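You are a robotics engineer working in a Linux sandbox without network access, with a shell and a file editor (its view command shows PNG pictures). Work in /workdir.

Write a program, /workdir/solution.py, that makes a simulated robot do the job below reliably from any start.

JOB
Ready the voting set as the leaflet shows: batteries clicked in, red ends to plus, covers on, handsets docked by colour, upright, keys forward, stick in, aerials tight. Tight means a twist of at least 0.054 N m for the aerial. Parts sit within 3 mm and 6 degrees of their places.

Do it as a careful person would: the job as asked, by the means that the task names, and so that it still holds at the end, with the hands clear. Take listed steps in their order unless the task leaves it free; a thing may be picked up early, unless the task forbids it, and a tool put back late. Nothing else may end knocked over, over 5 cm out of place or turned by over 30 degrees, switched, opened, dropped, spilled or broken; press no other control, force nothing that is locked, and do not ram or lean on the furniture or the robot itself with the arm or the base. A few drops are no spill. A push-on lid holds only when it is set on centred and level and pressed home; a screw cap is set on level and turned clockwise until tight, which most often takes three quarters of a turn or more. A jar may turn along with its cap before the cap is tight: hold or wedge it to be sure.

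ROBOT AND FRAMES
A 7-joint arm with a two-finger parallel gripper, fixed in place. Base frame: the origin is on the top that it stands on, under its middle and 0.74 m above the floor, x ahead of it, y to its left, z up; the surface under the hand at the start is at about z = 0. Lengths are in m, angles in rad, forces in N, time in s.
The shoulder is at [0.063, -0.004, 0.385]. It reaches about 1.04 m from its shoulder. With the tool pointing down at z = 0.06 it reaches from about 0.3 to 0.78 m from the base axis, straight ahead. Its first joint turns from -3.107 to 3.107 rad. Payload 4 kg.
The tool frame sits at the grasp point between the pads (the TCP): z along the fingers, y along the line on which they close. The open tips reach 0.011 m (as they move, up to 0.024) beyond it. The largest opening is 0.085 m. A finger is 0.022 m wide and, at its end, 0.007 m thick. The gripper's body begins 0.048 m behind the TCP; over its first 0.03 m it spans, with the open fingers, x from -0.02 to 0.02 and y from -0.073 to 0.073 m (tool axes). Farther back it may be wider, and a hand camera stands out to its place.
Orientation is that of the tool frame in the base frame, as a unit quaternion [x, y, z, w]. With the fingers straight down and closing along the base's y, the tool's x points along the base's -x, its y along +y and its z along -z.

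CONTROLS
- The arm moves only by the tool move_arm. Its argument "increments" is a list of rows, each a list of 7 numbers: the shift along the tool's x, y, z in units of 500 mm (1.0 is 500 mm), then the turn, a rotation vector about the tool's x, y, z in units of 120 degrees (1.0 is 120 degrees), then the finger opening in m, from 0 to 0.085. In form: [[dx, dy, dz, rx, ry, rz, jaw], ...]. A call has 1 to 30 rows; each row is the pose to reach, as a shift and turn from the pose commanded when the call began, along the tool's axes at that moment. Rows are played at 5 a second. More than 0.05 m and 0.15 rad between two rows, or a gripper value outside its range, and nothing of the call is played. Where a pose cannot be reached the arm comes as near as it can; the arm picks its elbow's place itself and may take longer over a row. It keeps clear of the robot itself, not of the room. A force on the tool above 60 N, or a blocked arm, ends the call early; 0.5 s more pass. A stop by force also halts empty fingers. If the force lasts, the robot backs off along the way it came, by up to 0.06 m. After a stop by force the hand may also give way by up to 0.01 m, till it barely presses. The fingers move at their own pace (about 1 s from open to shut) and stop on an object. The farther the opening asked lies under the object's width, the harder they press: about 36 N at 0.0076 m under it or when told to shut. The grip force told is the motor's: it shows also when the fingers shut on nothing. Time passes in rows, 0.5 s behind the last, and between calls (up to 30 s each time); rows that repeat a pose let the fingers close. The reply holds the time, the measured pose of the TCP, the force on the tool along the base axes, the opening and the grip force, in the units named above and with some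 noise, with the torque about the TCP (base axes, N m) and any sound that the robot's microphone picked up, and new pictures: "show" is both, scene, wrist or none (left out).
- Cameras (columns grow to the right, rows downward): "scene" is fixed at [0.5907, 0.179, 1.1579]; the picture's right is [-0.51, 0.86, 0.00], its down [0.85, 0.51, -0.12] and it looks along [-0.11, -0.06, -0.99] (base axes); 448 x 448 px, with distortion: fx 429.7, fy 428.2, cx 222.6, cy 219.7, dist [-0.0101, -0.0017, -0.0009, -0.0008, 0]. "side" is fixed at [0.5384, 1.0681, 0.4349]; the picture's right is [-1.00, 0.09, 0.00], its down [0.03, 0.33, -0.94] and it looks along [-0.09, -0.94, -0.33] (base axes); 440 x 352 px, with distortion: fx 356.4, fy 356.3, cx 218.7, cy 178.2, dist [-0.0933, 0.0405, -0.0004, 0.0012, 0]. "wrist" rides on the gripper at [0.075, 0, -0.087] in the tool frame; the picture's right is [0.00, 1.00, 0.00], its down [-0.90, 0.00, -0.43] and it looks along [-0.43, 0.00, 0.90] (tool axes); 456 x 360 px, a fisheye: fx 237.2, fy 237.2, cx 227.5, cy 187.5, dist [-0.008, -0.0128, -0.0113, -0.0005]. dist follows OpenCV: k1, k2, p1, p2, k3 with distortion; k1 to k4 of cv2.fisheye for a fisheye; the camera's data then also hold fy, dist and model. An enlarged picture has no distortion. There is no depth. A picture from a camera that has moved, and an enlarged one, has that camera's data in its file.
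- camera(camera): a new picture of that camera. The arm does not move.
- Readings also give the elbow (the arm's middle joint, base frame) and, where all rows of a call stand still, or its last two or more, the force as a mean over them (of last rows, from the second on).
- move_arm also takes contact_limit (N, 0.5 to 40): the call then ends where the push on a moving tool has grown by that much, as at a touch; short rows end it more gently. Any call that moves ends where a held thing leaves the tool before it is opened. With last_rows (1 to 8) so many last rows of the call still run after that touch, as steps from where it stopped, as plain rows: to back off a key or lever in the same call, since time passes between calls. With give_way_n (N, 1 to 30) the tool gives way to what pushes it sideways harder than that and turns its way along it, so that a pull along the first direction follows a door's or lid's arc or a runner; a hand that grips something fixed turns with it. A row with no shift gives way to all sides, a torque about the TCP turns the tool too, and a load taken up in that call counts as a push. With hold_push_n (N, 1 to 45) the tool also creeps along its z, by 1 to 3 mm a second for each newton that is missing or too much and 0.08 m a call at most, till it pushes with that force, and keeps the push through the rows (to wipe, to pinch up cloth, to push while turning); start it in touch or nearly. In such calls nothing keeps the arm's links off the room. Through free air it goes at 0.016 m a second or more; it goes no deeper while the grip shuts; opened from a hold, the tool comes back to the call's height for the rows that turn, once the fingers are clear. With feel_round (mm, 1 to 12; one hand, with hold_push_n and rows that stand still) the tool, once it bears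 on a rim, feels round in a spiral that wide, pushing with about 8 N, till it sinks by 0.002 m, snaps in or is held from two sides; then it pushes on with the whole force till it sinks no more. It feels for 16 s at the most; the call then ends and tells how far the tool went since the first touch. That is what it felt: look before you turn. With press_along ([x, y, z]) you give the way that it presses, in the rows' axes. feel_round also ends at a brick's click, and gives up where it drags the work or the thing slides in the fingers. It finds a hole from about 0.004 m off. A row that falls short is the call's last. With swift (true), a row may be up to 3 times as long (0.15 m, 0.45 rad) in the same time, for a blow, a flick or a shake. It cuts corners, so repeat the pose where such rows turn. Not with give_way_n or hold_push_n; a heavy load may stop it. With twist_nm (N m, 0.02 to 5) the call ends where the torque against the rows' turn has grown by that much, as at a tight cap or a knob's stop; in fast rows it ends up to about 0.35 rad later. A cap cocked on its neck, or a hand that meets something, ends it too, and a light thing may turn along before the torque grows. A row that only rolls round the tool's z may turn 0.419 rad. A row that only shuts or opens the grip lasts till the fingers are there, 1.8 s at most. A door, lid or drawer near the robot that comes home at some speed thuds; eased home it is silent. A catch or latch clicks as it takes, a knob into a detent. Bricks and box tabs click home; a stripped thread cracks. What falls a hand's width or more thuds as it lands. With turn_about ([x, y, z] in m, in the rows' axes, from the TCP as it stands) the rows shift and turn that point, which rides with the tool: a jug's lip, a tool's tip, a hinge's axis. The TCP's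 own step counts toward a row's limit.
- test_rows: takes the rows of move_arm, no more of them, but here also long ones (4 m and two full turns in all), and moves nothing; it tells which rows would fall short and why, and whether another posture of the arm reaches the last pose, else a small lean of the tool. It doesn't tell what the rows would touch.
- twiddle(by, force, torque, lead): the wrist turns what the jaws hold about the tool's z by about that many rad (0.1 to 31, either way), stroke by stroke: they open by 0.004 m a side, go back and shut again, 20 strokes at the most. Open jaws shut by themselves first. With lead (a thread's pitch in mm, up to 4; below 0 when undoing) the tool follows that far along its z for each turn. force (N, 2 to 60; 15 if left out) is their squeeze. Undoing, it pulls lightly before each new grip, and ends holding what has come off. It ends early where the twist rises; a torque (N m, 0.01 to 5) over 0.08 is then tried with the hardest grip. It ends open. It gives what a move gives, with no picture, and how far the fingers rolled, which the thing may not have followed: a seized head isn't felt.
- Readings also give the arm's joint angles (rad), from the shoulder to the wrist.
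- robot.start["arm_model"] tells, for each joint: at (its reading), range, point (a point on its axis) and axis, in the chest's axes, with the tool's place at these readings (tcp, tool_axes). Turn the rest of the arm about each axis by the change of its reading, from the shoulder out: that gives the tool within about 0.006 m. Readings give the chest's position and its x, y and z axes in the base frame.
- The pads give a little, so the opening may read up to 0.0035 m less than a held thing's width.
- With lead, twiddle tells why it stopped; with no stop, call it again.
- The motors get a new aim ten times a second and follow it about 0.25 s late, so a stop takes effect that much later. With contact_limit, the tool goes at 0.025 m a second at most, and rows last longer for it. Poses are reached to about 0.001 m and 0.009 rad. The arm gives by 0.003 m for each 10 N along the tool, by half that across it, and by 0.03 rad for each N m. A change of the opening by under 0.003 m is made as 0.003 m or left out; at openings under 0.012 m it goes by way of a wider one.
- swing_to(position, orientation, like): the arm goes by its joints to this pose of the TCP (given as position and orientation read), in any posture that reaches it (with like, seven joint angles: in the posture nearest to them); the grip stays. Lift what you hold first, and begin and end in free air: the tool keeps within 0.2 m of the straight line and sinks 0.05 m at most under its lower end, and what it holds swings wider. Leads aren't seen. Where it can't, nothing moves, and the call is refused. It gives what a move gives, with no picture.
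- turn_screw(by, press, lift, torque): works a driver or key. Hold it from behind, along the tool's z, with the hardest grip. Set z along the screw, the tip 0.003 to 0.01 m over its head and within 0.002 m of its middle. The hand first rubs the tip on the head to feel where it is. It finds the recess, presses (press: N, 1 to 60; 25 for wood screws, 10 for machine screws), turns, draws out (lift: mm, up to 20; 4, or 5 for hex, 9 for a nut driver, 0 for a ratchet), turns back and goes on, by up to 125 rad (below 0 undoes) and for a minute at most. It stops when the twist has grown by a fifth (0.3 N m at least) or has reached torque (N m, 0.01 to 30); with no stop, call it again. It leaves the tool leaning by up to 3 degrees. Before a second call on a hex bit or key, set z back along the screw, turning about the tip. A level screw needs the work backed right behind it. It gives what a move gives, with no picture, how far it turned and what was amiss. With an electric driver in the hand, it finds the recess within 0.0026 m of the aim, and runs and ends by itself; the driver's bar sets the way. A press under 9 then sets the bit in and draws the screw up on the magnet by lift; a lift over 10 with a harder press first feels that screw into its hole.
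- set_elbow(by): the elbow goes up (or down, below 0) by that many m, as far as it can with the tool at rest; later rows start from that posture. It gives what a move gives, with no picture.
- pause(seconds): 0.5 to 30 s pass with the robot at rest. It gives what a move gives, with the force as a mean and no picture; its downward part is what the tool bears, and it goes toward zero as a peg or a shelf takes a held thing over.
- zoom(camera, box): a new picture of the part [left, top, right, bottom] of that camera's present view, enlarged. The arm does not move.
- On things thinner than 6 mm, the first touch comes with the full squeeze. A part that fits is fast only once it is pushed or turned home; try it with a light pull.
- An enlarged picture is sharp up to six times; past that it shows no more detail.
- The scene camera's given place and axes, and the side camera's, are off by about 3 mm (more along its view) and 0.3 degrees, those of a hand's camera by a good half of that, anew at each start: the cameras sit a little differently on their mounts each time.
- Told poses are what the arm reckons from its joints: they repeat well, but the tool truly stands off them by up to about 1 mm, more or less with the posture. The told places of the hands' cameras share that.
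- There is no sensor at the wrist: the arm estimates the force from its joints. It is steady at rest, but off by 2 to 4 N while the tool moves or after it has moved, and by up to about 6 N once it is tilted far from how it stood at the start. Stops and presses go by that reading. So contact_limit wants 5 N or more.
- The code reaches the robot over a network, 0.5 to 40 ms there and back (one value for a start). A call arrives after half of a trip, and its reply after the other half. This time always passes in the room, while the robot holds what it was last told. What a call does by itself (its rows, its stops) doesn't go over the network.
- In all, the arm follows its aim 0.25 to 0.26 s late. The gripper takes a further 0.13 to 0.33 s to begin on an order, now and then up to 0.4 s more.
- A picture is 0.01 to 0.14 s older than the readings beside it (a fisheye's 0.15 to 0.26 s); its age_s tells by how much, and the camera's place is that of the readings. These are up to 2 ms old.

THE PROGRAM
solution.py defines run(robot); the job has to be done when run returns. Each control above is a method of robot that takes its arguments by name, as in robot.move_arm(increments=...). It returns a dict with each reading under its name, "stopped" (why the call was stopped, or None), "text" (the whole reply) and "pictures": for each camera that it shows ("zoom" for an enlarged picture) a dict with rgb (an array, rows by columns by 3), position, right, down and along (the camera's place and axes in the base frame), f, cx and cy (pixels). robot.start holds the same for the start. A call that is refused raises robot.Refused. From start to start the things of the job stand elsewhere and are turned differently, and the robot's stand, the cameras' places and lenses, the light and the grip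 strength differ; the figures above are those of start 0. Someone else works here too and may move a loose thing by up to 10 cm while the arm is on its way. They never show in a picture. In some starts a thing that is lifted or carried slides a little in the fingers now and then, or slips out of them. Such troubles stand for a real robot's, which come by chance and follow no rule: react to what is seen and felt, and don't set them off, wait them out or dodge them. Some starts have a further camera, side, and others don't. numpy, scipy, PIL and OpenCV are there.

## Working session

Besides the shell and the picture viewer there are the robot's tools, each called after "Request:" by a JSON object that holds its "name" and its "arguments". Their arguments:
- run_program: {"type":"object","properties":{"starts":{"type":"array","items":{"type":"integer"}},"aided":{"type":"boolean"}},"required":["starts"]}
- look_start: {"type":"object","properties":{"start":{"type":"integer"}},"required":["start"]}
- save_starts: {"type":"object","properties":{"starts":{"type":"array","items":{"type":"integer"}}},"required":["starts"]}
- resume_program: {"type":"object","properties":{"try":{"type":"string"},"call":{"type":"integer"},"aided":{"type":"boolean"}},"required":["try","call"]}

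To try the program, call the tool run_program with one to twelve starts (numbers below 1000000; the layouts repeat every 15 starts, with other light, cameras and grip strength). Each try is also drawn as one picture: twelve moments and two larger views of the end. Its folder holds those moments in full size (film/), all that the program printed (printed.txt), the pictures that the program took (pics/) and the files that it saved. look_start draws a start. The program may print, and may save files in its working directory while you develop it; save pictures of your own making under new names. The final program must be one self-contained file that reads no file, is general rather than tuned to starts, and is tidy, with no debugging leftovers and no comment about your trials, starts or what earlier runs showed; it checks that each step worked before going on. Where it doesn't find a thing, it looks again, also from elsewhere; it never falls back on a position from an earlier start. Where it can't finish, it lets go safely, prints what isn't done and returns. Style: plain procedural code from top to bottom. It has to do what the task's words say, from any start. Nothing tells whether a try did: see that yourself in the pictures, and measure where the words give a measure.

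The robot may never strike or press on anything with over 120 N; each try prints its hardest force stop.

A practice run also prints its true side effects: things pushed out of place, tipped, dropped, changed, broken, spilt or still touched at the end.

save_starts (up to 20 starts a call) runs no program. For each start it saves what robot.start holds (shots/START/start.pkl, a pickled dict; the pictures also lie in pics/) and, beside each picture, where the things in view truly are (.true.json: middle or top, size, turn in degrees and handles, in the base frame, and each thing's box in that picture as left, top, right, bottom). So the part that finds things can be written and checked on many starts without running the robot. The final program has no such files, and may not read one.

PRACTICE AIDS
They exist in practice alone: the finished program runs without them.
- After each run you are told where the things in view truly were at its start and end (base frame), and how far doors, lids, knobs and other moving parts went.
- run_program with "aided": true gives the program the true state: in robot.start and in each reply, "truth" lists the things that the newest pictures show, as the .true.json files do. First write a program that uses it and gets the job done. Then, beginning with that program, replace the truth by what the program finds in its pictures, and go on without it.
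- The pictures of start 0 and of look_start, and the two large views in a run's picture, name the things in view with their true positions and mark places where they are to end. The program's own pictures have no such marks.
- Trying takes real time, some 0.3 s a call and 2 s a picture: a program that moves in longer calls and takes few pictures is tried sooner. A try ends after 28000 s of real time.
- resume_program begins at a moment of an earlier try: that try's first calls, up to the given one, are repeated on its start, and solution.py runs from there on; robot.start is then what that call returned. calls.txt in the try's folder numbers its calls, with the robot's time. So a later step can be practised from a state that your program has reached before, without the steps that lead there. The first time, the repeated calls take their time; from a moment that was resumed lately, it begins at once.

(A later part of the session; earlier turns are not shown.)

```bash
cd /workdir/dev; cat p6_looking.py
```

```text
# ---------------------------------------------------------------- finding things

SURE = {"leaflet": 0.55, "dock": 0.7, "handset": 0.68, "cover": 0.72, "battery": 0.55, "rack": 0.45, "holder": 0.42,
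        "stick": 0.55, "aerial": 0.55}
WIDE_REACHES = (7, 4, 2.5, 2)
CLOSE_REACHES = (20, 12) + WIDE_REACHES


def layers_of(pic, name):
    layers = [(pic, shape_of(name), PAINT.get(world[name]["kind"], world[name]["colour"]))]
    return layers + [(pic, DOCK_MARKS, "bright"), (pic, DOCK_SLOTS, "dark")] if name == "dock" else layers


def robot_shape(q):
    """The outline of the arm in a posture, and of its stand."""
    (tool,), (points,), _ = forward(q[None])
    shape = [(points[[1, 3]], 0.06), (points[[3, 5]], 0.06), (np.array([points[5], apply(tool, -0.1 * Z)]), 0.052)]
    shape += placed(fingers(bot["width"]) + [box(30, 105, -50, 50, -185, -80), box(-70, -30, -20, 20, -130, -80)], tool)
    return shape + [(apply(T, grid((-1, 1), (-1, 1), (-1, 1)) * half), 0.0) for T, half in STAND[:3]]


def scene_picture(raw):
    pic = prepared(raw)
    pic["pose"] = moved(pic["pose"], bot["scene error"])
    hide(pic, robot_shape(bot["joints"]), 2)
    return pic


def hand_picture(raw):
    pic = prepared(raw, bot["gain"], bot["mount error"])
    if raw.get("model") == "fisheye":
        rows, columns = np.indices(pic["seen"].shape)
        pic["seen"] *= np.hypot(columns - pic["cx"], rows - pic["cy"]) < 0.97 * pic["f"]
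    hide(pic, placed(fingers(bot["width"]), bot["tool"]), 4)
    return pic


def wide_view():
    rest()
    return hand_picture(bot["robot"].camera(camera="wrist")["pictures"]["wrist"])


def close_up(points):
    """An enlarged picture of these points from the hand's camera."""
    rest()
    view = dict(bot["robot"].start["pictures"]["wrist"], pose=bot["tool"] @ CAMERA_MOUNT)
    uv = project(view, points)
    middle, half = (uv.min(0) + uv.max(0)) / 2, np.clip(np.ptp(uv, axis=0).max() / 2 + 14, 30, 150)
    size = np.array(view["rgb"].shape[1::-1])
    middle = np.clip(middle, half, size - half)
    frame = [int(v) for v in (*(middle - half), *(middle + half))]
    return hand_picture(bot["robot"].zoom(camera="wrist", box=frame)["pictures"]["zoom"])


def from_above(pics):
    """Joins pictures taken from one point into an evenly lit view of the table from straight above."""
    eye, pitch = pics[0]["pose"][:3, 3], 0.0015
    xs, ys = np.meshgrid(np.arange(-0.3, 1.1, pitch), np.arange(0.8, -0.8, -pitch))
    ground = np.dstack([xs, ys, np.zeros_like(xs)])
    total, cover, seen = 0, 0, 0
    for pic in pics:
        uv = project(pic, ground)
        total = total + sample(pic["rgb"].astype(np.float32), uv)
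        cover = cover + sample(np.ones_like(pic["seen"]), uv)
        seen = seen + sample(pic["seen"], uv)
    rgb = total / np.maximum(cover, 0.01)[..., None]
    view = dict(position=eye, right=X, down=-Y, along=-Z, f=eye[2] / pitch, rgb=rgb,
                cx=(eye[0] + 0.3) / pitch, cy=(0.8 - eye[1]) / pitch)
    gain = white_balance(rgb * (seen > 0.99)[..., None])
    wood = presence(prepared(view, gain), "table") * (seen > 0.99)
    light, weight = (cv2.GaussianBlur(cv2.resize(m, None, fx=0.1, fy=0.1, interpolation=cv2.INTER_AREA), (0, 0), 3)
                     for m in (rgb * np.float32(gain) * wood[..., None], wood))
    light = cv2.resize((light + 0.01 * WOOD) / (weight[..., None] + 0.01), rgb.shape[1::-1])
    pic = prepared(view, gain * WOOD / light)
    pic["seen"] = (seen > 0.99).astype(np.float32)
    pic["table"] = np.zeros_like(pic["seen"])
    wood = cv2.morphologyEx((wood > 0.5).astype(np.uint8), cv2.MORPH_OPEN, disc(4))
    count, labels, stats, _ = cv2.connectedComponentsWithStats(wood)
    if count > 1:
        large = 1 + np.flatnonzero(stats[1:, 4] > 0.1 * stats[1:, 4].max())
        cv2.fillConvexPoly(pic["table"], cv2.convexHull(cv2.findNonZero(np.isin(labels, large).astype(np.uint8))), 1)
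    return pic


def spots_on(pic, mask, step):
    """Points of the table's plane, a step apart, that a mask of the picture covers."""
    spots = grid(np.arange(-0.25, 1.05, step), np.arange(-0.75, 0.75, step), (0,))
    return spots[sample(mask, project(pic, spots)) > 0.5]


def spots_round(T, floor, radius, step):
    span = np.arange(-radius, radius + 1e-6, step)
    return grid(span + T[0, 3], span + T[1, 3], (floor,))


def in_front(pic, name):
    return np.min(apply(inverse(pic["pose"]), body_of(name)[0][0])[:, 2]) > 0.01


def shade(pic, name):
    """A copy of the picture without what stands in front of a thing or could be taken for it."""
    pic, thing = dict(pic), world[name]
    eye, spread = pic["pose"][:3, 3], np.linspace(-1, 1, 5)
    targets = apply(thing["pose"], grid(spread, spread, (-1, 1)) * HALF[thing["kind"]])
    rays = (eye + np.linspace(0.2, 0.96, 30)[:, None, None] * (targets - eye)).reshape(1, -1, 3)
    for other, near in world.items():
        if other in (name, thing["on"], "leaflet") or near["pose"] is None or near["on"] in names("handset"):
            continue
        if not in_front(pic, other):
            continue
        if (other == bot["holds"] or near["on"] == name or near["colour"] == thing["colour"] and other != "dock"
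                or distance(rays, 0.002, [(near["pose"], HALF[near["kind"]])])[0] < 0):
            hide(pic, body_of(other), 3)
    return pic


def find(pic, name, spots, reaches=(4, 2.5, 2), leniency=1.0):
    """Where, among the spots, the picture shows a thing resting as it last did; None if nowhere."""
    thing = world[name]
    kind = thing["kind"]
    T, score = search(pic, kind, thing["colour"], attitude(thing["last"]), spots)
    if score < SURE[kind] * leniency:
        return None
    if kind == "leaflet":
        return fit(layers_of(pic, name), T, (0.02, 0.02, 0, 0, 0, 0.1), reaches=(16, 10, 6, 3))[0]
    T = fit(layers_of(pic, name)[:1], T, (0.005, 0.005, 0, 0, 0, 0.1), reaches=reaches)[0]
    twin = pose(turn(Z, np.pi)[:3, :3] @ T[:3, :3], T[:3, 3])
    if thing["last"] is None:
        return max(T, twin, key=lambda D: stripes(pic, D).max(1).sum()) if kind == "dock" else T
    return T if kind == "battery" else min(T, twin, key=lambda option: gap(option, thing["last"])[1])


def stripes(pic, dock):
    """How much of each colour (rows) shows on the stripe before each slot (columns)."""
    points = np.array([apply(dock, grid(np.arange(-18, 19, 6) + x, (-46, -42), (22,)) * MM) for x in SLOTS])
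    return np.array([level_of(pic, presence(pic, colour), points)[0] for colour in COLOURS])


def first_sight(pic, name, T):
    """Notes what a thing that is seen for the first time tells: the colours of the slots, the holder's load."""
    world[name]["pose"] = T
    if name == "dock":
        levels = stripes(pic, T)
        order = max(itertools.permutations(range(3)), key=lambda order: levels[range(3), order].sum())
        bot["slots"] = {colour: SLOTS[k] * MM for colour, k in zip(COLOURS, order)}
    if name == "holder":
        put("stick", T @ shift(0, 0, 0.024), "holder")
        for aerial, x in zip(names("aerial"), (-0.05, 0.05)):
            put(aerial, T @ shift(x, 0, 0.0385), "holder")


def spot(whole, wanted):
    """Looks for the wanted things in a view from above, first where they were; returns those that it does not show."""
    pic, missing = dict(whole), list(wanted)

    def settle_on(name, T):
        put(name, T)
        missing.remove(name)
        for member in family(name):
            hide(pic, body_of(member))

    for name, thing in world.items():
        if thing["pose"] is not None and not any(name in family(other) for other in wanted):
            hide(pic, body_of(name))
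    for name in wanted:
        thing, last, step = world[name], world[name]["last"], search_step(world[name]["kind"])
        if last is not None and not thing["unsure"] and not thing["odd"]:
            T = find(pic, name, spots_round(last, 0, step, step), leniency=0.6)
            if T is not None:
                settle_on(name, last if gap(T, last)[0] < 0.006 and gap(T, last)[1] < 0.15 else T)
    for name in missing:
        forget(name)
    for name in list(missing):
        thing = world[name]
        if thing["last"] is None or thing["kind"] not in RESTS:
            T = find(pic, name, spots_on(pic, pic["table"], search_step(thing["kind"])))
            if T is not None and thing["last"] is None:
                first_sight(pic, name, T)
        else:
            T = fallen_pose([whole], name, spots_on(whole, whole["table"] * whole["seen"], 0.005))
            thing["unsure"] |= T is not None
        if T is not None:
            settle_on(name, T)
    return missing


def park(points):
    """Lifts the arm to where it hides the fewest of these points from the scene camera."""
    view = prepared(bot["robot"].start["pictures"]["scene"])
    uv = project(view, points)
    goals = [flat(0.06, 0, 0, a) @ hand_down((0.32, 0, 0.45), 0) for a in np.arange(-120, 61, 15) * DEG]
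    q, cost = postures(goals)
    cost += [np.mean(sample(draw(view, robot_shape(posture)), uv)) * 100 for posture in q]
    k = np.argmin(cost + 1.5 * np.abs(q[:, 0] - bot["joints"][0]))
    travel(goals[k], q[k])
    rest()


def scene_view():
    rows, columns = bot["robot"].start["pictures"]["scene"]["rgb"].shape[:2]
    tiles = [[x, y, x + columns // 2 + 4, y + rows // 2 + 4] for x in (0, columns // 2 - 4) for y in (0, rows // 2 - 4)]
    return from_above([scene_picture(bot["robot"].zoom(camera="scene", box=tile)["pictures"]["zoom"]) for tile in tiles])


def survey():
    """Finds all that stands on its own: with the scene camera and the arm aside, then from the hand."""
    wanted = [name for name, thing in world.items() if thing["on"] is None and name != bot["holds"]
              and (thing["last"] is not None or thing["kind"] not in ("stick", "aerial"))
              and (name != "leaflet" or thing["pose"] is None)]
    unseen = bot["table"]
    for _ in range(2):
        park(unseen)
        pic = scene_view()
        inner = spots_on(pic, cv2.erode(pic["table"], disc(50)), 0.02)
        bot["table"] = np.unique(np.vstack([bot["table"], inner]), axis=0)
        unseen = np.vstack([bot["table"][:1], spots_on(pic, pic["table"] * (1 - pic["seen"]), 0.02)])
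        wanted = spot(pic, wanted)
        if not wanted:
            break
    last = next((world[name]["last"] for name in wanted if world[name]["last"] is not None), bot["tool"])
    views = [flat(0.06, 0, 0, a) @ hand_down((r, 0, 0.26), 0, pitch)
             for a in np.arange(-100, 101, 40) * DEG for r, pitch in ((0.34, 0), (0.66, 25 * DEG))]
    views = [hand_down((*last[:2, 3], 0.24), a * 120 * DEG) for a in range(3)] + views
    for view in sorted(views, key=lambda T: gap(T, last)[0]) if wanted else ():
        (q,), (cost,) = passable([[view, view]], hand_balls(0.085) + [0, 0, 0, 0.03], obstacles())
        if wanted and cost < np.inf and np.linalg.norm(bot["table"][:, :2] - view[:2, 3], axis=1).min() < 0.1:
            travel(view, q)
            wanted = spot(from_above([wide_view()]), wanted)
    for name, thing in world.items():
        if thing["unsure"] and thing["pose"] is not None:
            examine(name)


def look_around():
    """Checks that the things near the hand are where they were, and follows any that has been moved."""
    wide = wide_view()
    for name, thing in world.items():
        if thing["pose"] is None or thing["on"] or thing["odd"] or name in (bot["holds"], "leaflet"):
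            continue
        T, kind = thing["pose"], thing["kind"]
        if distance(bot["tool"][None, None, :3, 3], 0, [(T, HALF[kind])])[0] > 0.2:
            continue
        pic, floor, how, step = shade(wide, name), extent(name)[0], attitude(T), search_step(kind)
        top = grid(np.linspace(-0.8, 0.8, 5), (-0.6, 0, 0.6), (0.5,)) * (np.abs(how[:3, :3]) @ HALF[kind])
        bare, seen = level_of(pic, presence(pic, "table"), apply(T @ inverse(how), top))
        if seen < 0.25:
            continue
        near, share = fit(layers_of(pic, name)[:1], T, (0.003, 0.003, 0, 0, 0, 0.03), reaches=WIDE_REACHES)
        if share > 0.65 and bare < 0.5 or kind in ("rack", "holder"):
            if share > 0.65 and seen > 0.95:
                put(name, near)
            continue
        found = find(pic, name, spots_round(T, floor, 3 * step, step), WIDE_REACHES)
        if found is None and bare > 0.5:
            found = find(pic, name, spots_round(T, 0, 0.12, step), WIDE_REACHES)
            if found is None:
                lost(name, "is no longer where it was")
        if found is not None and (bare > 0.5 or fit(layers_of(pic, name)[:1], found, [0] * 6, reaches=(2,))[1] > share):
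            put(name, found)


def top_mark(pic, name, T):
    """How clearly a handset in this pose shows the marks that tell its top end."""
    def strongest(colour, xs, ys, z):
        points = np.array([apply(T, grid((x,), ys, (z,)) * MM) for x in xs])
        levels, seen = level_of(pic, likeness(pic, colour), points)
        return levels.max() if seen.min() > 0.3 else np.nan

    cells = [world[other] for other in family(name) if world[other]["kind"] == "battery"]
    if apply(inverse(T), pic["pose"][:3, 3])[2] < 0:
        return strongest("dark", (-30, -29), (-19, 19), -11.5) + strongest("dark", (54, 55), (-19, 19), -11.5)
    if world[f"{world[name]['colour']} cover"]["home"]:
        return sum(strongest("dark", x + np.arange(-1, 1.1, 0.2), range(-20, 21, 2), 11.5) for x in (-30.2, 36.2))
    if cells:
        return strongest("red", (21, 23), [cell["seat"][1, 3] / MM + y for cell in cells for y in (-2, 0, 2)], 6.5)
    return strongest("bright", np.arange(13, 15.7, 0.4), (-11.8, -11, -7, -6.2, 6.2, 7, 11, 11.8), -6.5)


def best_fit(pic, name, starts, slack, axes=LEVEL):
    """The best of the fits from these poses to an enlarged picture; None if none is good."""
    scale = pic["f"] / gap(pic["pose"], starts[0])[0]
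    reaches = np.geomspace(np.clip(0.003 * scale, 12, 35), 2, 7)
    best, needed = None, 0.35
    for start in starts:
        T, share = fit(layers_of(pic, name), start, slack, axes, reaches)
        if share > needed:
            best, needed = T, share + 0.06
        needed = max(needed, 0.55)
        if needed > 0.9:
            break
    return best


def locate(name, near=None):
    """Measures a resting thing, or the part of it near a point, in an enlarged picture."""
    thing = world[name]
    if thing["pose"] is None:
        trouble(f"the {name} has not been found")
    T, half = thing["pose"], HALF[thing["kind"]]
    points = apply(T, grid((-1, 1), (-1, 1), (-1, 1)) * (half + 0.003))
    if near is not None:
        points = apply(T, np.clip(apply(inverse(T), near) + grid((-0.07, 0.07), (-0.07, 0.07), (0,)), -half, half))
    pic = shade(close_up(points), name)
    lean = 0.02 * (thing["kind"] == "aerial" and stands(name))
    starts = [moved(T, v) for v in sorted(grid((0, -4, 4), (0, -4, 4), (0,)) * MM, key=np.linalg.norm)]
    T = best_fit(pic, name, starts, (0.004, 0.004, 0.0006, lean, lean, 0.05))
    if T is None:
        lost(name, "does not show clearly")
    if thing["kind"] == "handset":
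        twin = T @ turn(Z, np.pi)
        lead = top_mark(pic, name, T) - top_mark(pic, name, twin)
        thing["top known"] = thing.get("top known") or abs(lead) > 0.05
        if lead < -0.05:
            T = fit(layers_of(pic, name), twin, (0.002, 0.002, 0.0003, 0, 0, 0.02))[0]
    put(name, T, thing["on"])


def regard():
    """Measures how the held thing sits between the pads, in which it can slide and pivot; tells whether it shows."""
    name, tool = bot["holds"], bot["tool"]
    pic = shade(close_up(np.vstack([part for part, _ in body_of(name)])), name)
    starts = [tool @ shift(x * MM, 0, z * MM + 0.015) @ turn(Y, pitch * DEG) @ shift(z=-0.015) @ bot["held"]
              for x, z, pitch in sorted(grid((0, -4, 4, -9, 9), (0, 5), (0, -12, 12)), key=np.linalg.norm)]
    T = best_fit(pic, name, starts, (0.004, 0.0003, 0.002, 0.004, 0.12, 0.004), tool)
    if T is not None:
        bot["held"] = inverse(tool) @ T
        put(name, T)
    return T is not None


def calibrate():
    """Over bare table, takes the hand camera's colour cast and, from the finger pads, its true seat."""
    spots = free_spots("stick")
    if not spots:
        trouble("there is no free place on the table")
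    travel(hand_down(spots[0] + 0.15 * Z, np.arctan2(spots[0][1], spots[0][0] - 0.06)))
    set_jaw(0.085)
    bot["gain"] = white_balance(wide_view()["rgb"])
    pads, eye = [pad(bot["width"], 1), pad(bot["width"], -1)], CAMERA_MOUNT[:3, 3]
    pic = close_up(apply(bot["tool"], np.vstack([points for points, _ in pads])))
    pic.update(pose=CAMERA_MOUNT, seen=np.ones_like(pic["seen"]))
    hide(pic, finger_backs(bot["width"]), 4)
    T, share = fit([(pic, placed(pads, shift(*-eye)), "dark")], shift(*eye), [0.003] * 3 + [0.005] * 3,
                   reaches=CLOSE_REACHES)
    if share > 0.4:
        bot["mount error"] = inverse(CAMERA_MOUNT) @ inverse(T @ shift(*-eye)) @ CAMERA_MOUNT


def align_scene():
    """Takes the scene camera's error from where the hand's camera finds the dock."""
    before = world["dock"]["pose"]
    views = [before @ hand_down((0, 0, 0.25), a * 90 * DEG, 15 * DEG) for a in range(4)]
    q, cost = passable([[view, view] for view in views], hand_balls(0.085) + [0, 0, 0, 0.01], obstacles())
    if cost.min() < np.inf:
        travel(views[cost.argmin()], q[cost.argmin()])
        pic = wide_view()
        T = find(pic, "dock", spots_round(before, 0, 0.03, 0.015), WIDE_REACHES)
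        if T is not None and gap(T, before)[0] < 0.025:
            bot["scene error"] = T[:3, 3] - before[:3, 3]
            for name, thing in world.items():
                if thing["on"] is None and thing["pose"] is not None:
                    put(name, moved(thing["pose"], bot["scene error"]))
```

```bash
cd /workdir/dev; cat p6b_fallen.py p7_handling.py
```

```text
# ---------------------------------------------------------------- finding what has fallen

def relief():
    """A map of the heights of all that has been found, a millimetre to the pixel."""
    heights = np.zeros((1600, 1400), np.float32)
    for name, thing in world.items():
        if thing["pose"] is None or name == "leaflet":
            continue
        parts = sorted(body_of(name), key=lambda part: part[0][:, 2].max())
        if thing["pose"][2, 2] > 0.9:
            parts += placed(HOLLOWS.get(model_of(name), []), thing["pose"])
        layer = np.zeros_like(heights)
        for points, r in parts:
            rim = np.vstack([points[:, :2] + r * d for d in grid((-1, 1), (-1, 1), (0,))[:, :2] * 0.7])
            cv2.fillConvexPoly(layer, cv2.convexHull(np.round(rim / MM + (300, 800)).astype(np.int32)),
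                               float(points[:, 2].max() + r))
        heights = np.maximum(heights, layer)
    return heights


def under(heights, points):
    """The heights of a relief under these points."""
    columns = np.clip(points[..., 0] / MM + 300.5, 0, 1399).astype(int)
    return heights[np.clip(points[..., 1] / MM + 800.5, 0, 1599).astype(int), columns]


def skin(name, dice, count=1200):
    """Points strewn over a thing's surface, their normals, and for each colour how much each point should show it."""
    kind, colour = world[name]["kind"], world[name]["colour"]
    triangles, normals = [], []
    for points, r in SHAPES[kind] + [PLUG] * (kind == "stick"):
        hull = ConvexHull(points + r * np.sign(points - points.mean(0)) * 0.7)
        triangles.append(hull.points[hull.simplices])
        normals.append(hull.equations[:, :3])
    triangles, normals = np.vstack(triangles), np.vstack(normals)
    areas = np.linalg.norm(np.cross(*(triangles[:, 1:] - triangles[:, :1]).transpose(1, 0, 2)), axis=1)
    k = dice.choice(len(areas), count, p=areas / areas.sum())
    points = np.einsum("ni,nij->nj", dice.dirichlet((1, 1, 1), count), triangles[k])
    x, y, z = points.T / MM
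    paint = {colour: np.ones(count)}
    if kind == "battery":
        paint = {"yellow": 1.0 * (x < 13), "red": 1.0 * (x >= 13)}
    elif kind == "stick":
        paint[colour][z < -12] = 0
    elif kind == "handset":
        paint[colour][(z < -10.5) & (np.abs(x - 12.5) < 42) & (np.abs(y) < 20)] = -0.7
        if model_of(name) == "open handset":
            paint[colour][(z > 10.5) & (np.abs(x - 3) < 27) & (np.abs(y) < 17)] = -0.7
    return points, normals[k], paint


def look_alikes(pic, colour):
    """A map of where known things may show this colour."""
    known = np.zeros(pic["seen"].shape, np.uint8)
    for name, thing in world.items():
        if thing["pose"] is None or not in_front(pic, name):
            continue
        alike = thing["colour"] in (colour, "print") or (thing["colour"], colour) in (("yellow", "red"), ("tan", "orange"))
        mask = draw(pic, body_of(name) if alike else [], 2)
        if thing["kind"] == "handset" and apply(inverse(thing["pose"]), pic["pose"][:3, 3])[2] < 0:
            mask |= draw(pic, placed([KEYS], thing["pose"]), 2)
        elif model_of(name) == "open handset" and colour in COLOURS:
            mask &= 1 - draw(pic, placed(CELLS, thing["pose"]))
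        elif name == "dock":
            mask |= draw(pic, placed(DOCK_MARKS, thing["pose"]), 2)
        known |= mask
    return known.astype(np.float32)


def evidence(pic, colour):
    """A map: 1 where a picture shows a colour that no known thing accounts for, -1 where it does not show it."""
    return np.minimum(2 * presence(pic, colour) - 1, 1 - look_alikes(pic, colour)) * pic["seen"]


def suit(views, heights, model, R, xy):
    """Lets a thing, turned by R, sink onto the relief at xy.

    Returns its height, how much of it the views bear out, and how much of it they should show.
    """
    points, normals, paint = model
    P = points @ R.transpose(0, 2, 1) + np.pad(xy, ((0, 0), (0, 1)))[:, None]
    z = (under(heights, P) - P[..., 2]).max(1)
    P[..., 2] += z[:, None]
    support, area = 0, 0
    for pic, maps in views:
        toward = pic["pose"][:3, 3] - P
        depth = np.linalg.norm(toward, axis=2)
        toward /= depth[..., None]
        weight = np.maximum(np.sum(normals @ R.transpose(0, 2, 1) * toward, 2), 0) * (np.median(depth[:, 0]) / depth) ** 2
        for step in (0.005, 0.015, 0.04, 0.08):
            on_ray = P + step * toward
            weight *= under(heights, on_ray) < on_ray[..., 2] + 0.003
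        uv = project(pic, P)
        support += sum(np.mean(sample(maps[colour], uv) * weight * share, 1) for colour, share in paint.items())
        area += np.mean(weight, 1)
    return z, 4 * support / len(views), 4 * area / len(views)


def fallen_pose(pics, name, spots):
    """The pose, near one of the spots and resting on whatever is there, that suits the pictures; None if none does."""
    forget(name)
    half, dice, heights = HALF[world[name]["kind"]], np.random.default_rng(0), relief()
    points, normals, paint = skin(name, dice)
    sharp = [{colour: evidence(pic, colour) for colour in paint} for pic in pics]
    spots = spots + np.outer(under(heights, spots) + 0.008, Z)
    cloud = spots[:, None] + grid((-1, 0, 1), (-1, 0, 1), (0,)) * 0.4 * np.median(half)
    hint = sum(np.maximum(sample(maps[world[name]["colour"]], project(pic, cloud)), 0).mean(1)
               for pic, maps in zip(pics, sharp)) ** 3
    if hint.sum() < 0.01:
        return None
    xy = spots[dice.choice(len(spots), 4000, p=hint / hint.sum()), :2]
    R = (Rotation.from_rotvec(np.outer(dice.uniform(0, 2 * np.pi, 4000), Z)).as_matrix()
         @ np.array(FACES)[dice.integers(6, size=4000), :3, :3])
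    flips = np.array([turn(axis, np.pi)[:3, :3] for axis in (X, Y, Z)])
    brood = 1
    for spread, kept in zip(np.geomspace(0.008, 0.0004, 28), np.geomspace(200, 6, 28).astype(int)):
        count = min(len(points), 60 + 100000 // len(R))
        views = [(pic, {colour: cv2.GaussianBlur(m, (0, 0), min(8, 0.3 + 0.3 * spread * pic["f"] / pic["pose"][2, 3]))
                        for colour, m in maps.items()}) for pic, maps in zip(pics, sharp)]
        model = points[:count], normals[:count], {colour: share[:count] for colour, share in paint.items()}
        z, support, area = suit(views, heights, model, R, xy)
        aloft = z - half[np.abs(R[:, 2]).argmax(1)] - under(heights, xy)
        score = support - 4 * np.maximum(aloft, 0) + 0.005 * np.sum(R * world[name]["last"][:3, :3], (1, 2))
        best = score.reshape(-1, brood).argmax(1) + np.arange(0, len(R), brood)
        best = best[np.argsort(-score[best])[:kept]]
        T, sure = pose(R[best[0]], (*xy[best[0]], z[best[0]])), support[best[0]] > 0.06 + 0.3 * area[best[0]]
        brood = 10
        R, xy = np.repeat(R[best], brood, 0), np.repeat(xy[best], brood, 0)
        R[1::brood] = [levelled(pose(option))[:3, :3] for option in R[1::brood]]
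        R[2::brood] = R[2::brood] @ flips[dice.integers(3, size=kept)]
        strays = dice.normal(0, spread, (len(R), 5)) * (np.arange(len(R)) % brood > 2)[:, None]
        strays[:, 2:4] *= dice.integers(2, size=(len(R), 1))
        R, xy = Rotation.from_rotvec(strays[:, 2:] / half.max()).as_matrix() @ R, xy + 0.7 * strays[:, :2]
    return T if sure else None


def examine(name):
    """Measures a thing that may lie anyhow, and what it lies on, in pictures from two sides."""
    thing = world[name]
    before, half = thing["pose"], HALF[thing["kind"]]
    centre = before[:3, 3]
    options = grid(range(0, 360, 45), (0, -20, 25, 50), (0, 0.07))
    views = np.array([hand_down(centre, a * DEG, pitch * DEG) @ shift(z=-0.06 - half.max() - back)
                      for a, pitch, back in options])
    sights = (views @ CAMERA_MOUNT)[:, :3, 3] - centre
    q, cost = passable([[view, view] for view in views], hand_balls(0.085) + [0, 0, 0, 0.012], obstacles())
    cost += np.abs(options) @ (0, 0.01, 6)
    cost += 2 * (distance(centre + sights[:, None] * np.linspace(0.08, 0.8, 20)[:, None], 0, obstacles([name])) < 0)
    sights /= np.linalg.norm(sights, axis=1, keepdims=True)
    pics = []
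    while len(pics) < 2 and cost.min() < np.inf:
        k = np.argmin(cost + 0.1 * np.abs(q - bot["joints"]).max(1))
        travel(views[k], q[k])
        set_jaw(0.085)
        pics.append(close_up(centre + grid((-1, 1), (-1, 1), (-0.3, 0.3)) * (half.max() + 0.03)))
        cost += 12 * np.maximum(sights @ sights[k] - 0.75, 0)
    if not pics:
        trouble(f"the {name} lies out of reach")
    for other, near in world.items():
        if near["pose"] is not None and not (near["on"] or near["odd"] or near["unsure"] or other == "leaflet"):
            if distance(centre[None, None], half.max(), [(near["pose"], HALF[near["kind"]])])[0] < 0.01:
                for pic in pics:
                    T = best_fit(shade(pic, other), other, [near["pose"]], (0.003, 0.003, 0, 0, 0, 0.03))
                    put(other, near["pose"] if T is None else T)
    T = fallen_pose(pics, name, spots_round(before, 0, 0.035, 0.005))
    if T is not None:
        T = unrolled(thing["kind"], T)
        rest_height = np.abs(levelled(T)[2, :3]) @ half
        thing.update({"unsure": False, "top known": False,
                      "odd": gap(T, levelled(T))[1] > 0.14 or T[2, 3] > rest_height + 0.0035})
        put(name, T if thing["odd"] else pose(levelled(T)[:3, :3], (*T[:2, 3], rest_height)))


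def unrolled(kind, T):
    """The pose with a lying battery or aerial rolled so that its y axis is level."""
    k = np.argmax(HALF[kind])
    if kind not in ("battery", "aerial") or abs(T[2, k]) > 0.75:
        return T
    axis, across = T[:3, k], unit(np.cross(Z, T[:3, k]))
    axes = [axis, across, np.cross(axis, across)] if k == 0 else [np.cross(across, axis), across, axis]
    return pose(np.array(axes).T, T[:3, 3])


# ---------------------------------------------------------------- handling

RISE = 0.06


def is_at(goal):
    length, angle = gap(bot["tool"], goal)
    return length < 0.025 and angle < 0.3


def take(name, planner):
    """Picks a thing up as the planner says, after a look from just above it; returns the plan, if there is one."""
    for looks in range(5):
        plan = planner()
        if plan is None:
            return None
        if looks and is_at(plan["hover"]):
            break
        set_jaw(min(bot["jaw"], plan["opening"]))
        travel(plan["hover"], plan["q"])
        set_jaw(plan["opening"])
        look_around()
        if not world[name]["odd"]:
            locate(name)
    else:
        trouble(f"the {name} does not stay where it was seen")
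    set_jaw(plan["opening"])
    glide(plan["hover"])
    if not approach(plan["tool"] @ shift(z=0 if world[name]["odd"] else -0.002)):
        lost(name, "could not be reached: the hand met something")
    if bot["stopped"]:
        nudge(0.001 * Z)
    else:
        settle(plan["tool"], 0.015 * Z)
    held = inverse(bot["tool"]) @ world[name]["pose"]
    set_jaw(plan["width"] - 0.009)
    play([LEVEL])
    if abs(bot["width"] - plan["width"]) > 0.0035:
        set_jaw(plan["opening"])
        glide(plan["hover"])
        lost(name, "was not between the fingers")
    held[1, 3] = 0
    bot.update({"holds": name, "held": held, "held width": bot["width"]})
    world[name].update(odd=False, home=False)
    start = bot["tool"]
    for v in plan["way"]:
        glide(moved(start, v), stride=0.015)
    return plan


def present_grasp():
    return dict(held=bot["held"], width=bot["held width"], q=bot["joints"], cost=0)


def line_up(goals, target=None):
    """Carries what is held over the handiest of its goals, measures it and the target there; returns that goal."""
    name = bot["holds"]
    skip = family(name) + (family(target) if target in names("handset") else [])
    for looks in range(5):
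        plan = best_pair([present_grasp()], goals(), obstacles(skip), RISE)
        if plan is None:
            trouble(f"the {name} cannot be brought to its place in this grip")
        hover = moved(plan["goal"] @ inverse(bot["held"]), RISE * Z)
        if looks and is_at(hover):
            return plan["goal"]
        travel(hover, plan["goal_q"])
        world[name]["unsure"] = not regard()
        if target and world[name]["unsure"]:
            trouble(f"the {name} has moved in the fingers")
        look_around()
        if target:
            locate(target, plan["goal"][:3, 3])
    trouble(f"the place for the {name} does not stay where it was seen")


def press(level, force, step=0.001):
    """Pushes the tool down to a height, a force or a click, yielding sideways; returns the height reached."""
    start, base, snaps, sent = bot["tool"], bot["force"], bot["snaps"], np.zeros(3)
    for _ in range(40):
        load = bot["force"] - base
        if bot["tool"][2, 3] < level + 0.0005 or load[2] >= force:
            break
        clicked = bot["snaps"] > snaps
        down = min(step, max(0.001, bot["tool"][2, 3] - level))
        v = np.r_[np.round(load[:2] / 4) * MM, -down]
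        sent += v
        if nudge(v) or clicked:
            break
    reached = bot["tool"][2, 3]
    strained = bot["tool"][:3, 3] - start[:3, 3] - sent
    if strained[2] > 0.003:
        nudge(0.8 * strained, stride=0.01)
    return reached


def foot():
    """The middle of the held thing's underside, in the tool frame."""
    name = bot["holds"]
    return apply(inverse(bot["tool"]), (*world[name]["pose"][:2, 3], extent(name)[0]))


def lower_to(goal, above):
    """Brings the held thing exactly over a pose; returns the tool's height for that pose."""
    tool = goal @ inverse(bot["held"])
    if bot["tool"][2, 3] > tool[2, 3] + above + 0.01:
        glide(moved(tool, (bot["tool"][2, 3] - tool[2, 3]) * Z))
        if not approach(moved(tool, (above + 0.002) * Z)):
            trouble(f"the {bot['holds']} met something on its way down")
    settle(moved(tool, above * Z), foot())
    return tool[2, 3]


def feel_in(goal, depth, width=0.0):
    """Lowers the held thing into an opening; where it lands on the rim, feels round that wide for the way in."""
    level = lower_to(goal, depth + 0.002)
    if press(level, 3.5) > level + 0.45 * depth and width:
        play([LEVEL] * 5, hold_push_n=4, feel_round=width)
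    if bot["tool"][2, 3] > level + 0.45 * depth:
        nudge(0.03 * Z, stride=0.01)
        trouble(f"the {bot['holds']} does not go in")


def let_go(play_room=0.008):
    name, bot["holds"] = bot["holds"], None
    set_jaw(bot["width"] + 2 * play_room)
    return name


def set_down(goal):
    """Sets what is held down on the table and lifts the hand clear."""
    name = bot["holds"]

    def if_free():
        free = room(goal, thing_balls(world[name]["kind"]), obstacles(family(name)))[0]
        return [(goal, 0)] if free > 0.008 else []

    line_up(if_free)
    tool = goal @ inverse(bot["held"])
    glide(moved(tool, (bot["tool"][2, 3] - tool[2, 3]) * Z))
    if not glide(moved(tool, 0.005 * Z), stride=0.005, contact_limit=8):
        settle(moved(tool, 0.003 * Z), foot())
        press(tool[2, 3] - 0.016, 3)
    astray = abs(bot["tool"][2, 3] - tool[2, 3]) > 0.004
    let_go()
    put(name, pose(goal[:3, :3], (*world[name]["pose"][:2, 3], goal[2, 3])))
    back_off()
    if astray or world[name]["unsure"]:
        lost(name, "was not held as it seemed")


def move_aside(name, rests=None, depth=2, next_grip=None):
    """Takes a thing to a free and handy place: in several steps if it has to be tipped, after moving what blocks it."""
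    T = world[name]["pose"]
    rests = rests or [attitude(T)]

    def planner(without=()):
        options = open_grasps(name, grasps(name), obstacles(family(name) + list(without)))
        return plan_aside(name, options, rests, next_grip)

    plan = take(name, planner)
    if plan:
        set_down(plan["goal"])
        return
    grips = [inverse(grasp["tool"]) @ T for grasp in sorted(grasps(name), key=lambda grasp: grasp["cost"])]
    grips = [held for held in grips if can_rest(held, rests)]
    if depth and grips and not any(np.allclose(how[2], attitude(T)[2]) for how in rests):
        move_aside(name, next_grip=grips[0])
        move_aside(name, rests, depth=0)
        return
    halfway = [how for how in RESTS[world[name]["kind"]] if abs(how[2] @ rests[0][2]) + abs(how[2] @ attitude(T)[2]) < 0.5]
    if depth > 1 and halfway and not grips:
        move_aside(name, halfway, depth=1)
        move_aside(name, rests, depth=1)
        return
    loose = [other for other, thing in world.items() if thing["kind"] in RESTS and other != name
             and thing["pose"] is not None and gap(thing["pose"], T)[0] < 0.16
             and (thing["kind"] == "handset" or not thing["home"])]
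    loose.sort(key=lambda other: gap(world[other]["pose"], T)[0])
    for group in [[other] for other in loose] + [loose[:k] for k in range(2, len(loose) + 1)]:
        if depth and planner([member for other in group for member in family(other)]):
            for other in group:
                move_aside(other, depth=0)
            move_aside(name, rests, 0, next_grip)
            return
    lost(name, "lies where the hand cannot get at it")


def take_for(name, suits, goals, skip=()):
    """Picks a thing up in a grip that suits one of its goals; tells whether there is such a grip."""
    def planner():
        options = open_grasps(name, [grasp for grasp in grasps(name) if suits(grasp)], obstacles(family(name)))
        return best_pair(options, goals(), obstacles(family(name) + list(skip)), RISE)

    return take(name, planner) is not None


def press_home(point, travel_left):
    """Presses on a point with the closed finger tips, until a click or as hard as a fit can need."""
    tool = hand_down(point + tip_reach(0) * Z, yaw_of(bot["tool"]))
    glide(moved(bot["tool"], max(0, tool[2, 3] + 0.012 - bot["tool"][2, 3]) * Z))
    set_jaw(0)
    glide(moved(tool, 0.008 * Z))
    settle(moved(tool, 0.003 * Z), tip_reach(0) * Z)
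    press(tool[2, 3] - travel_left - 0.004, 47, 0.003)
    nudge((tool[2, 3] + 0.045 - bot["tool"][2, 3]) * Z)


def back_off():
    """Draws the hand up, or back along the fingers, whichever way is clearer."""
    balls, boxes = load_balls(), obstacles(family(bot["holds"]))
    if min(room(bot["tool"], balls, boxes)[0], height(bot["tool"], balls)[0]) < 0.02:
        ways = [0.06 * Z, -0.06 * bot["tool"][:3, 2]]
        free = [room([moved(bot["tool"], v * k) for k in (0.3, 0.6, 1)], balls, boxes) for v in ways]
        nudge(ways[np.argmax(np.sum(free, 1))], stride=0.012)


def free_hand():
    """Sets down whatever the hand still holds."""
    back_off()
    if bot["holds"]:
        name = bot["holds"]
        plan = plan_aside(name, [present_grasp()], RESTS[world[name]["kind"]])
        if plan is None:
            trouble(f"there is no place to set the {name} down")
        set_down(plan["goal"])
```

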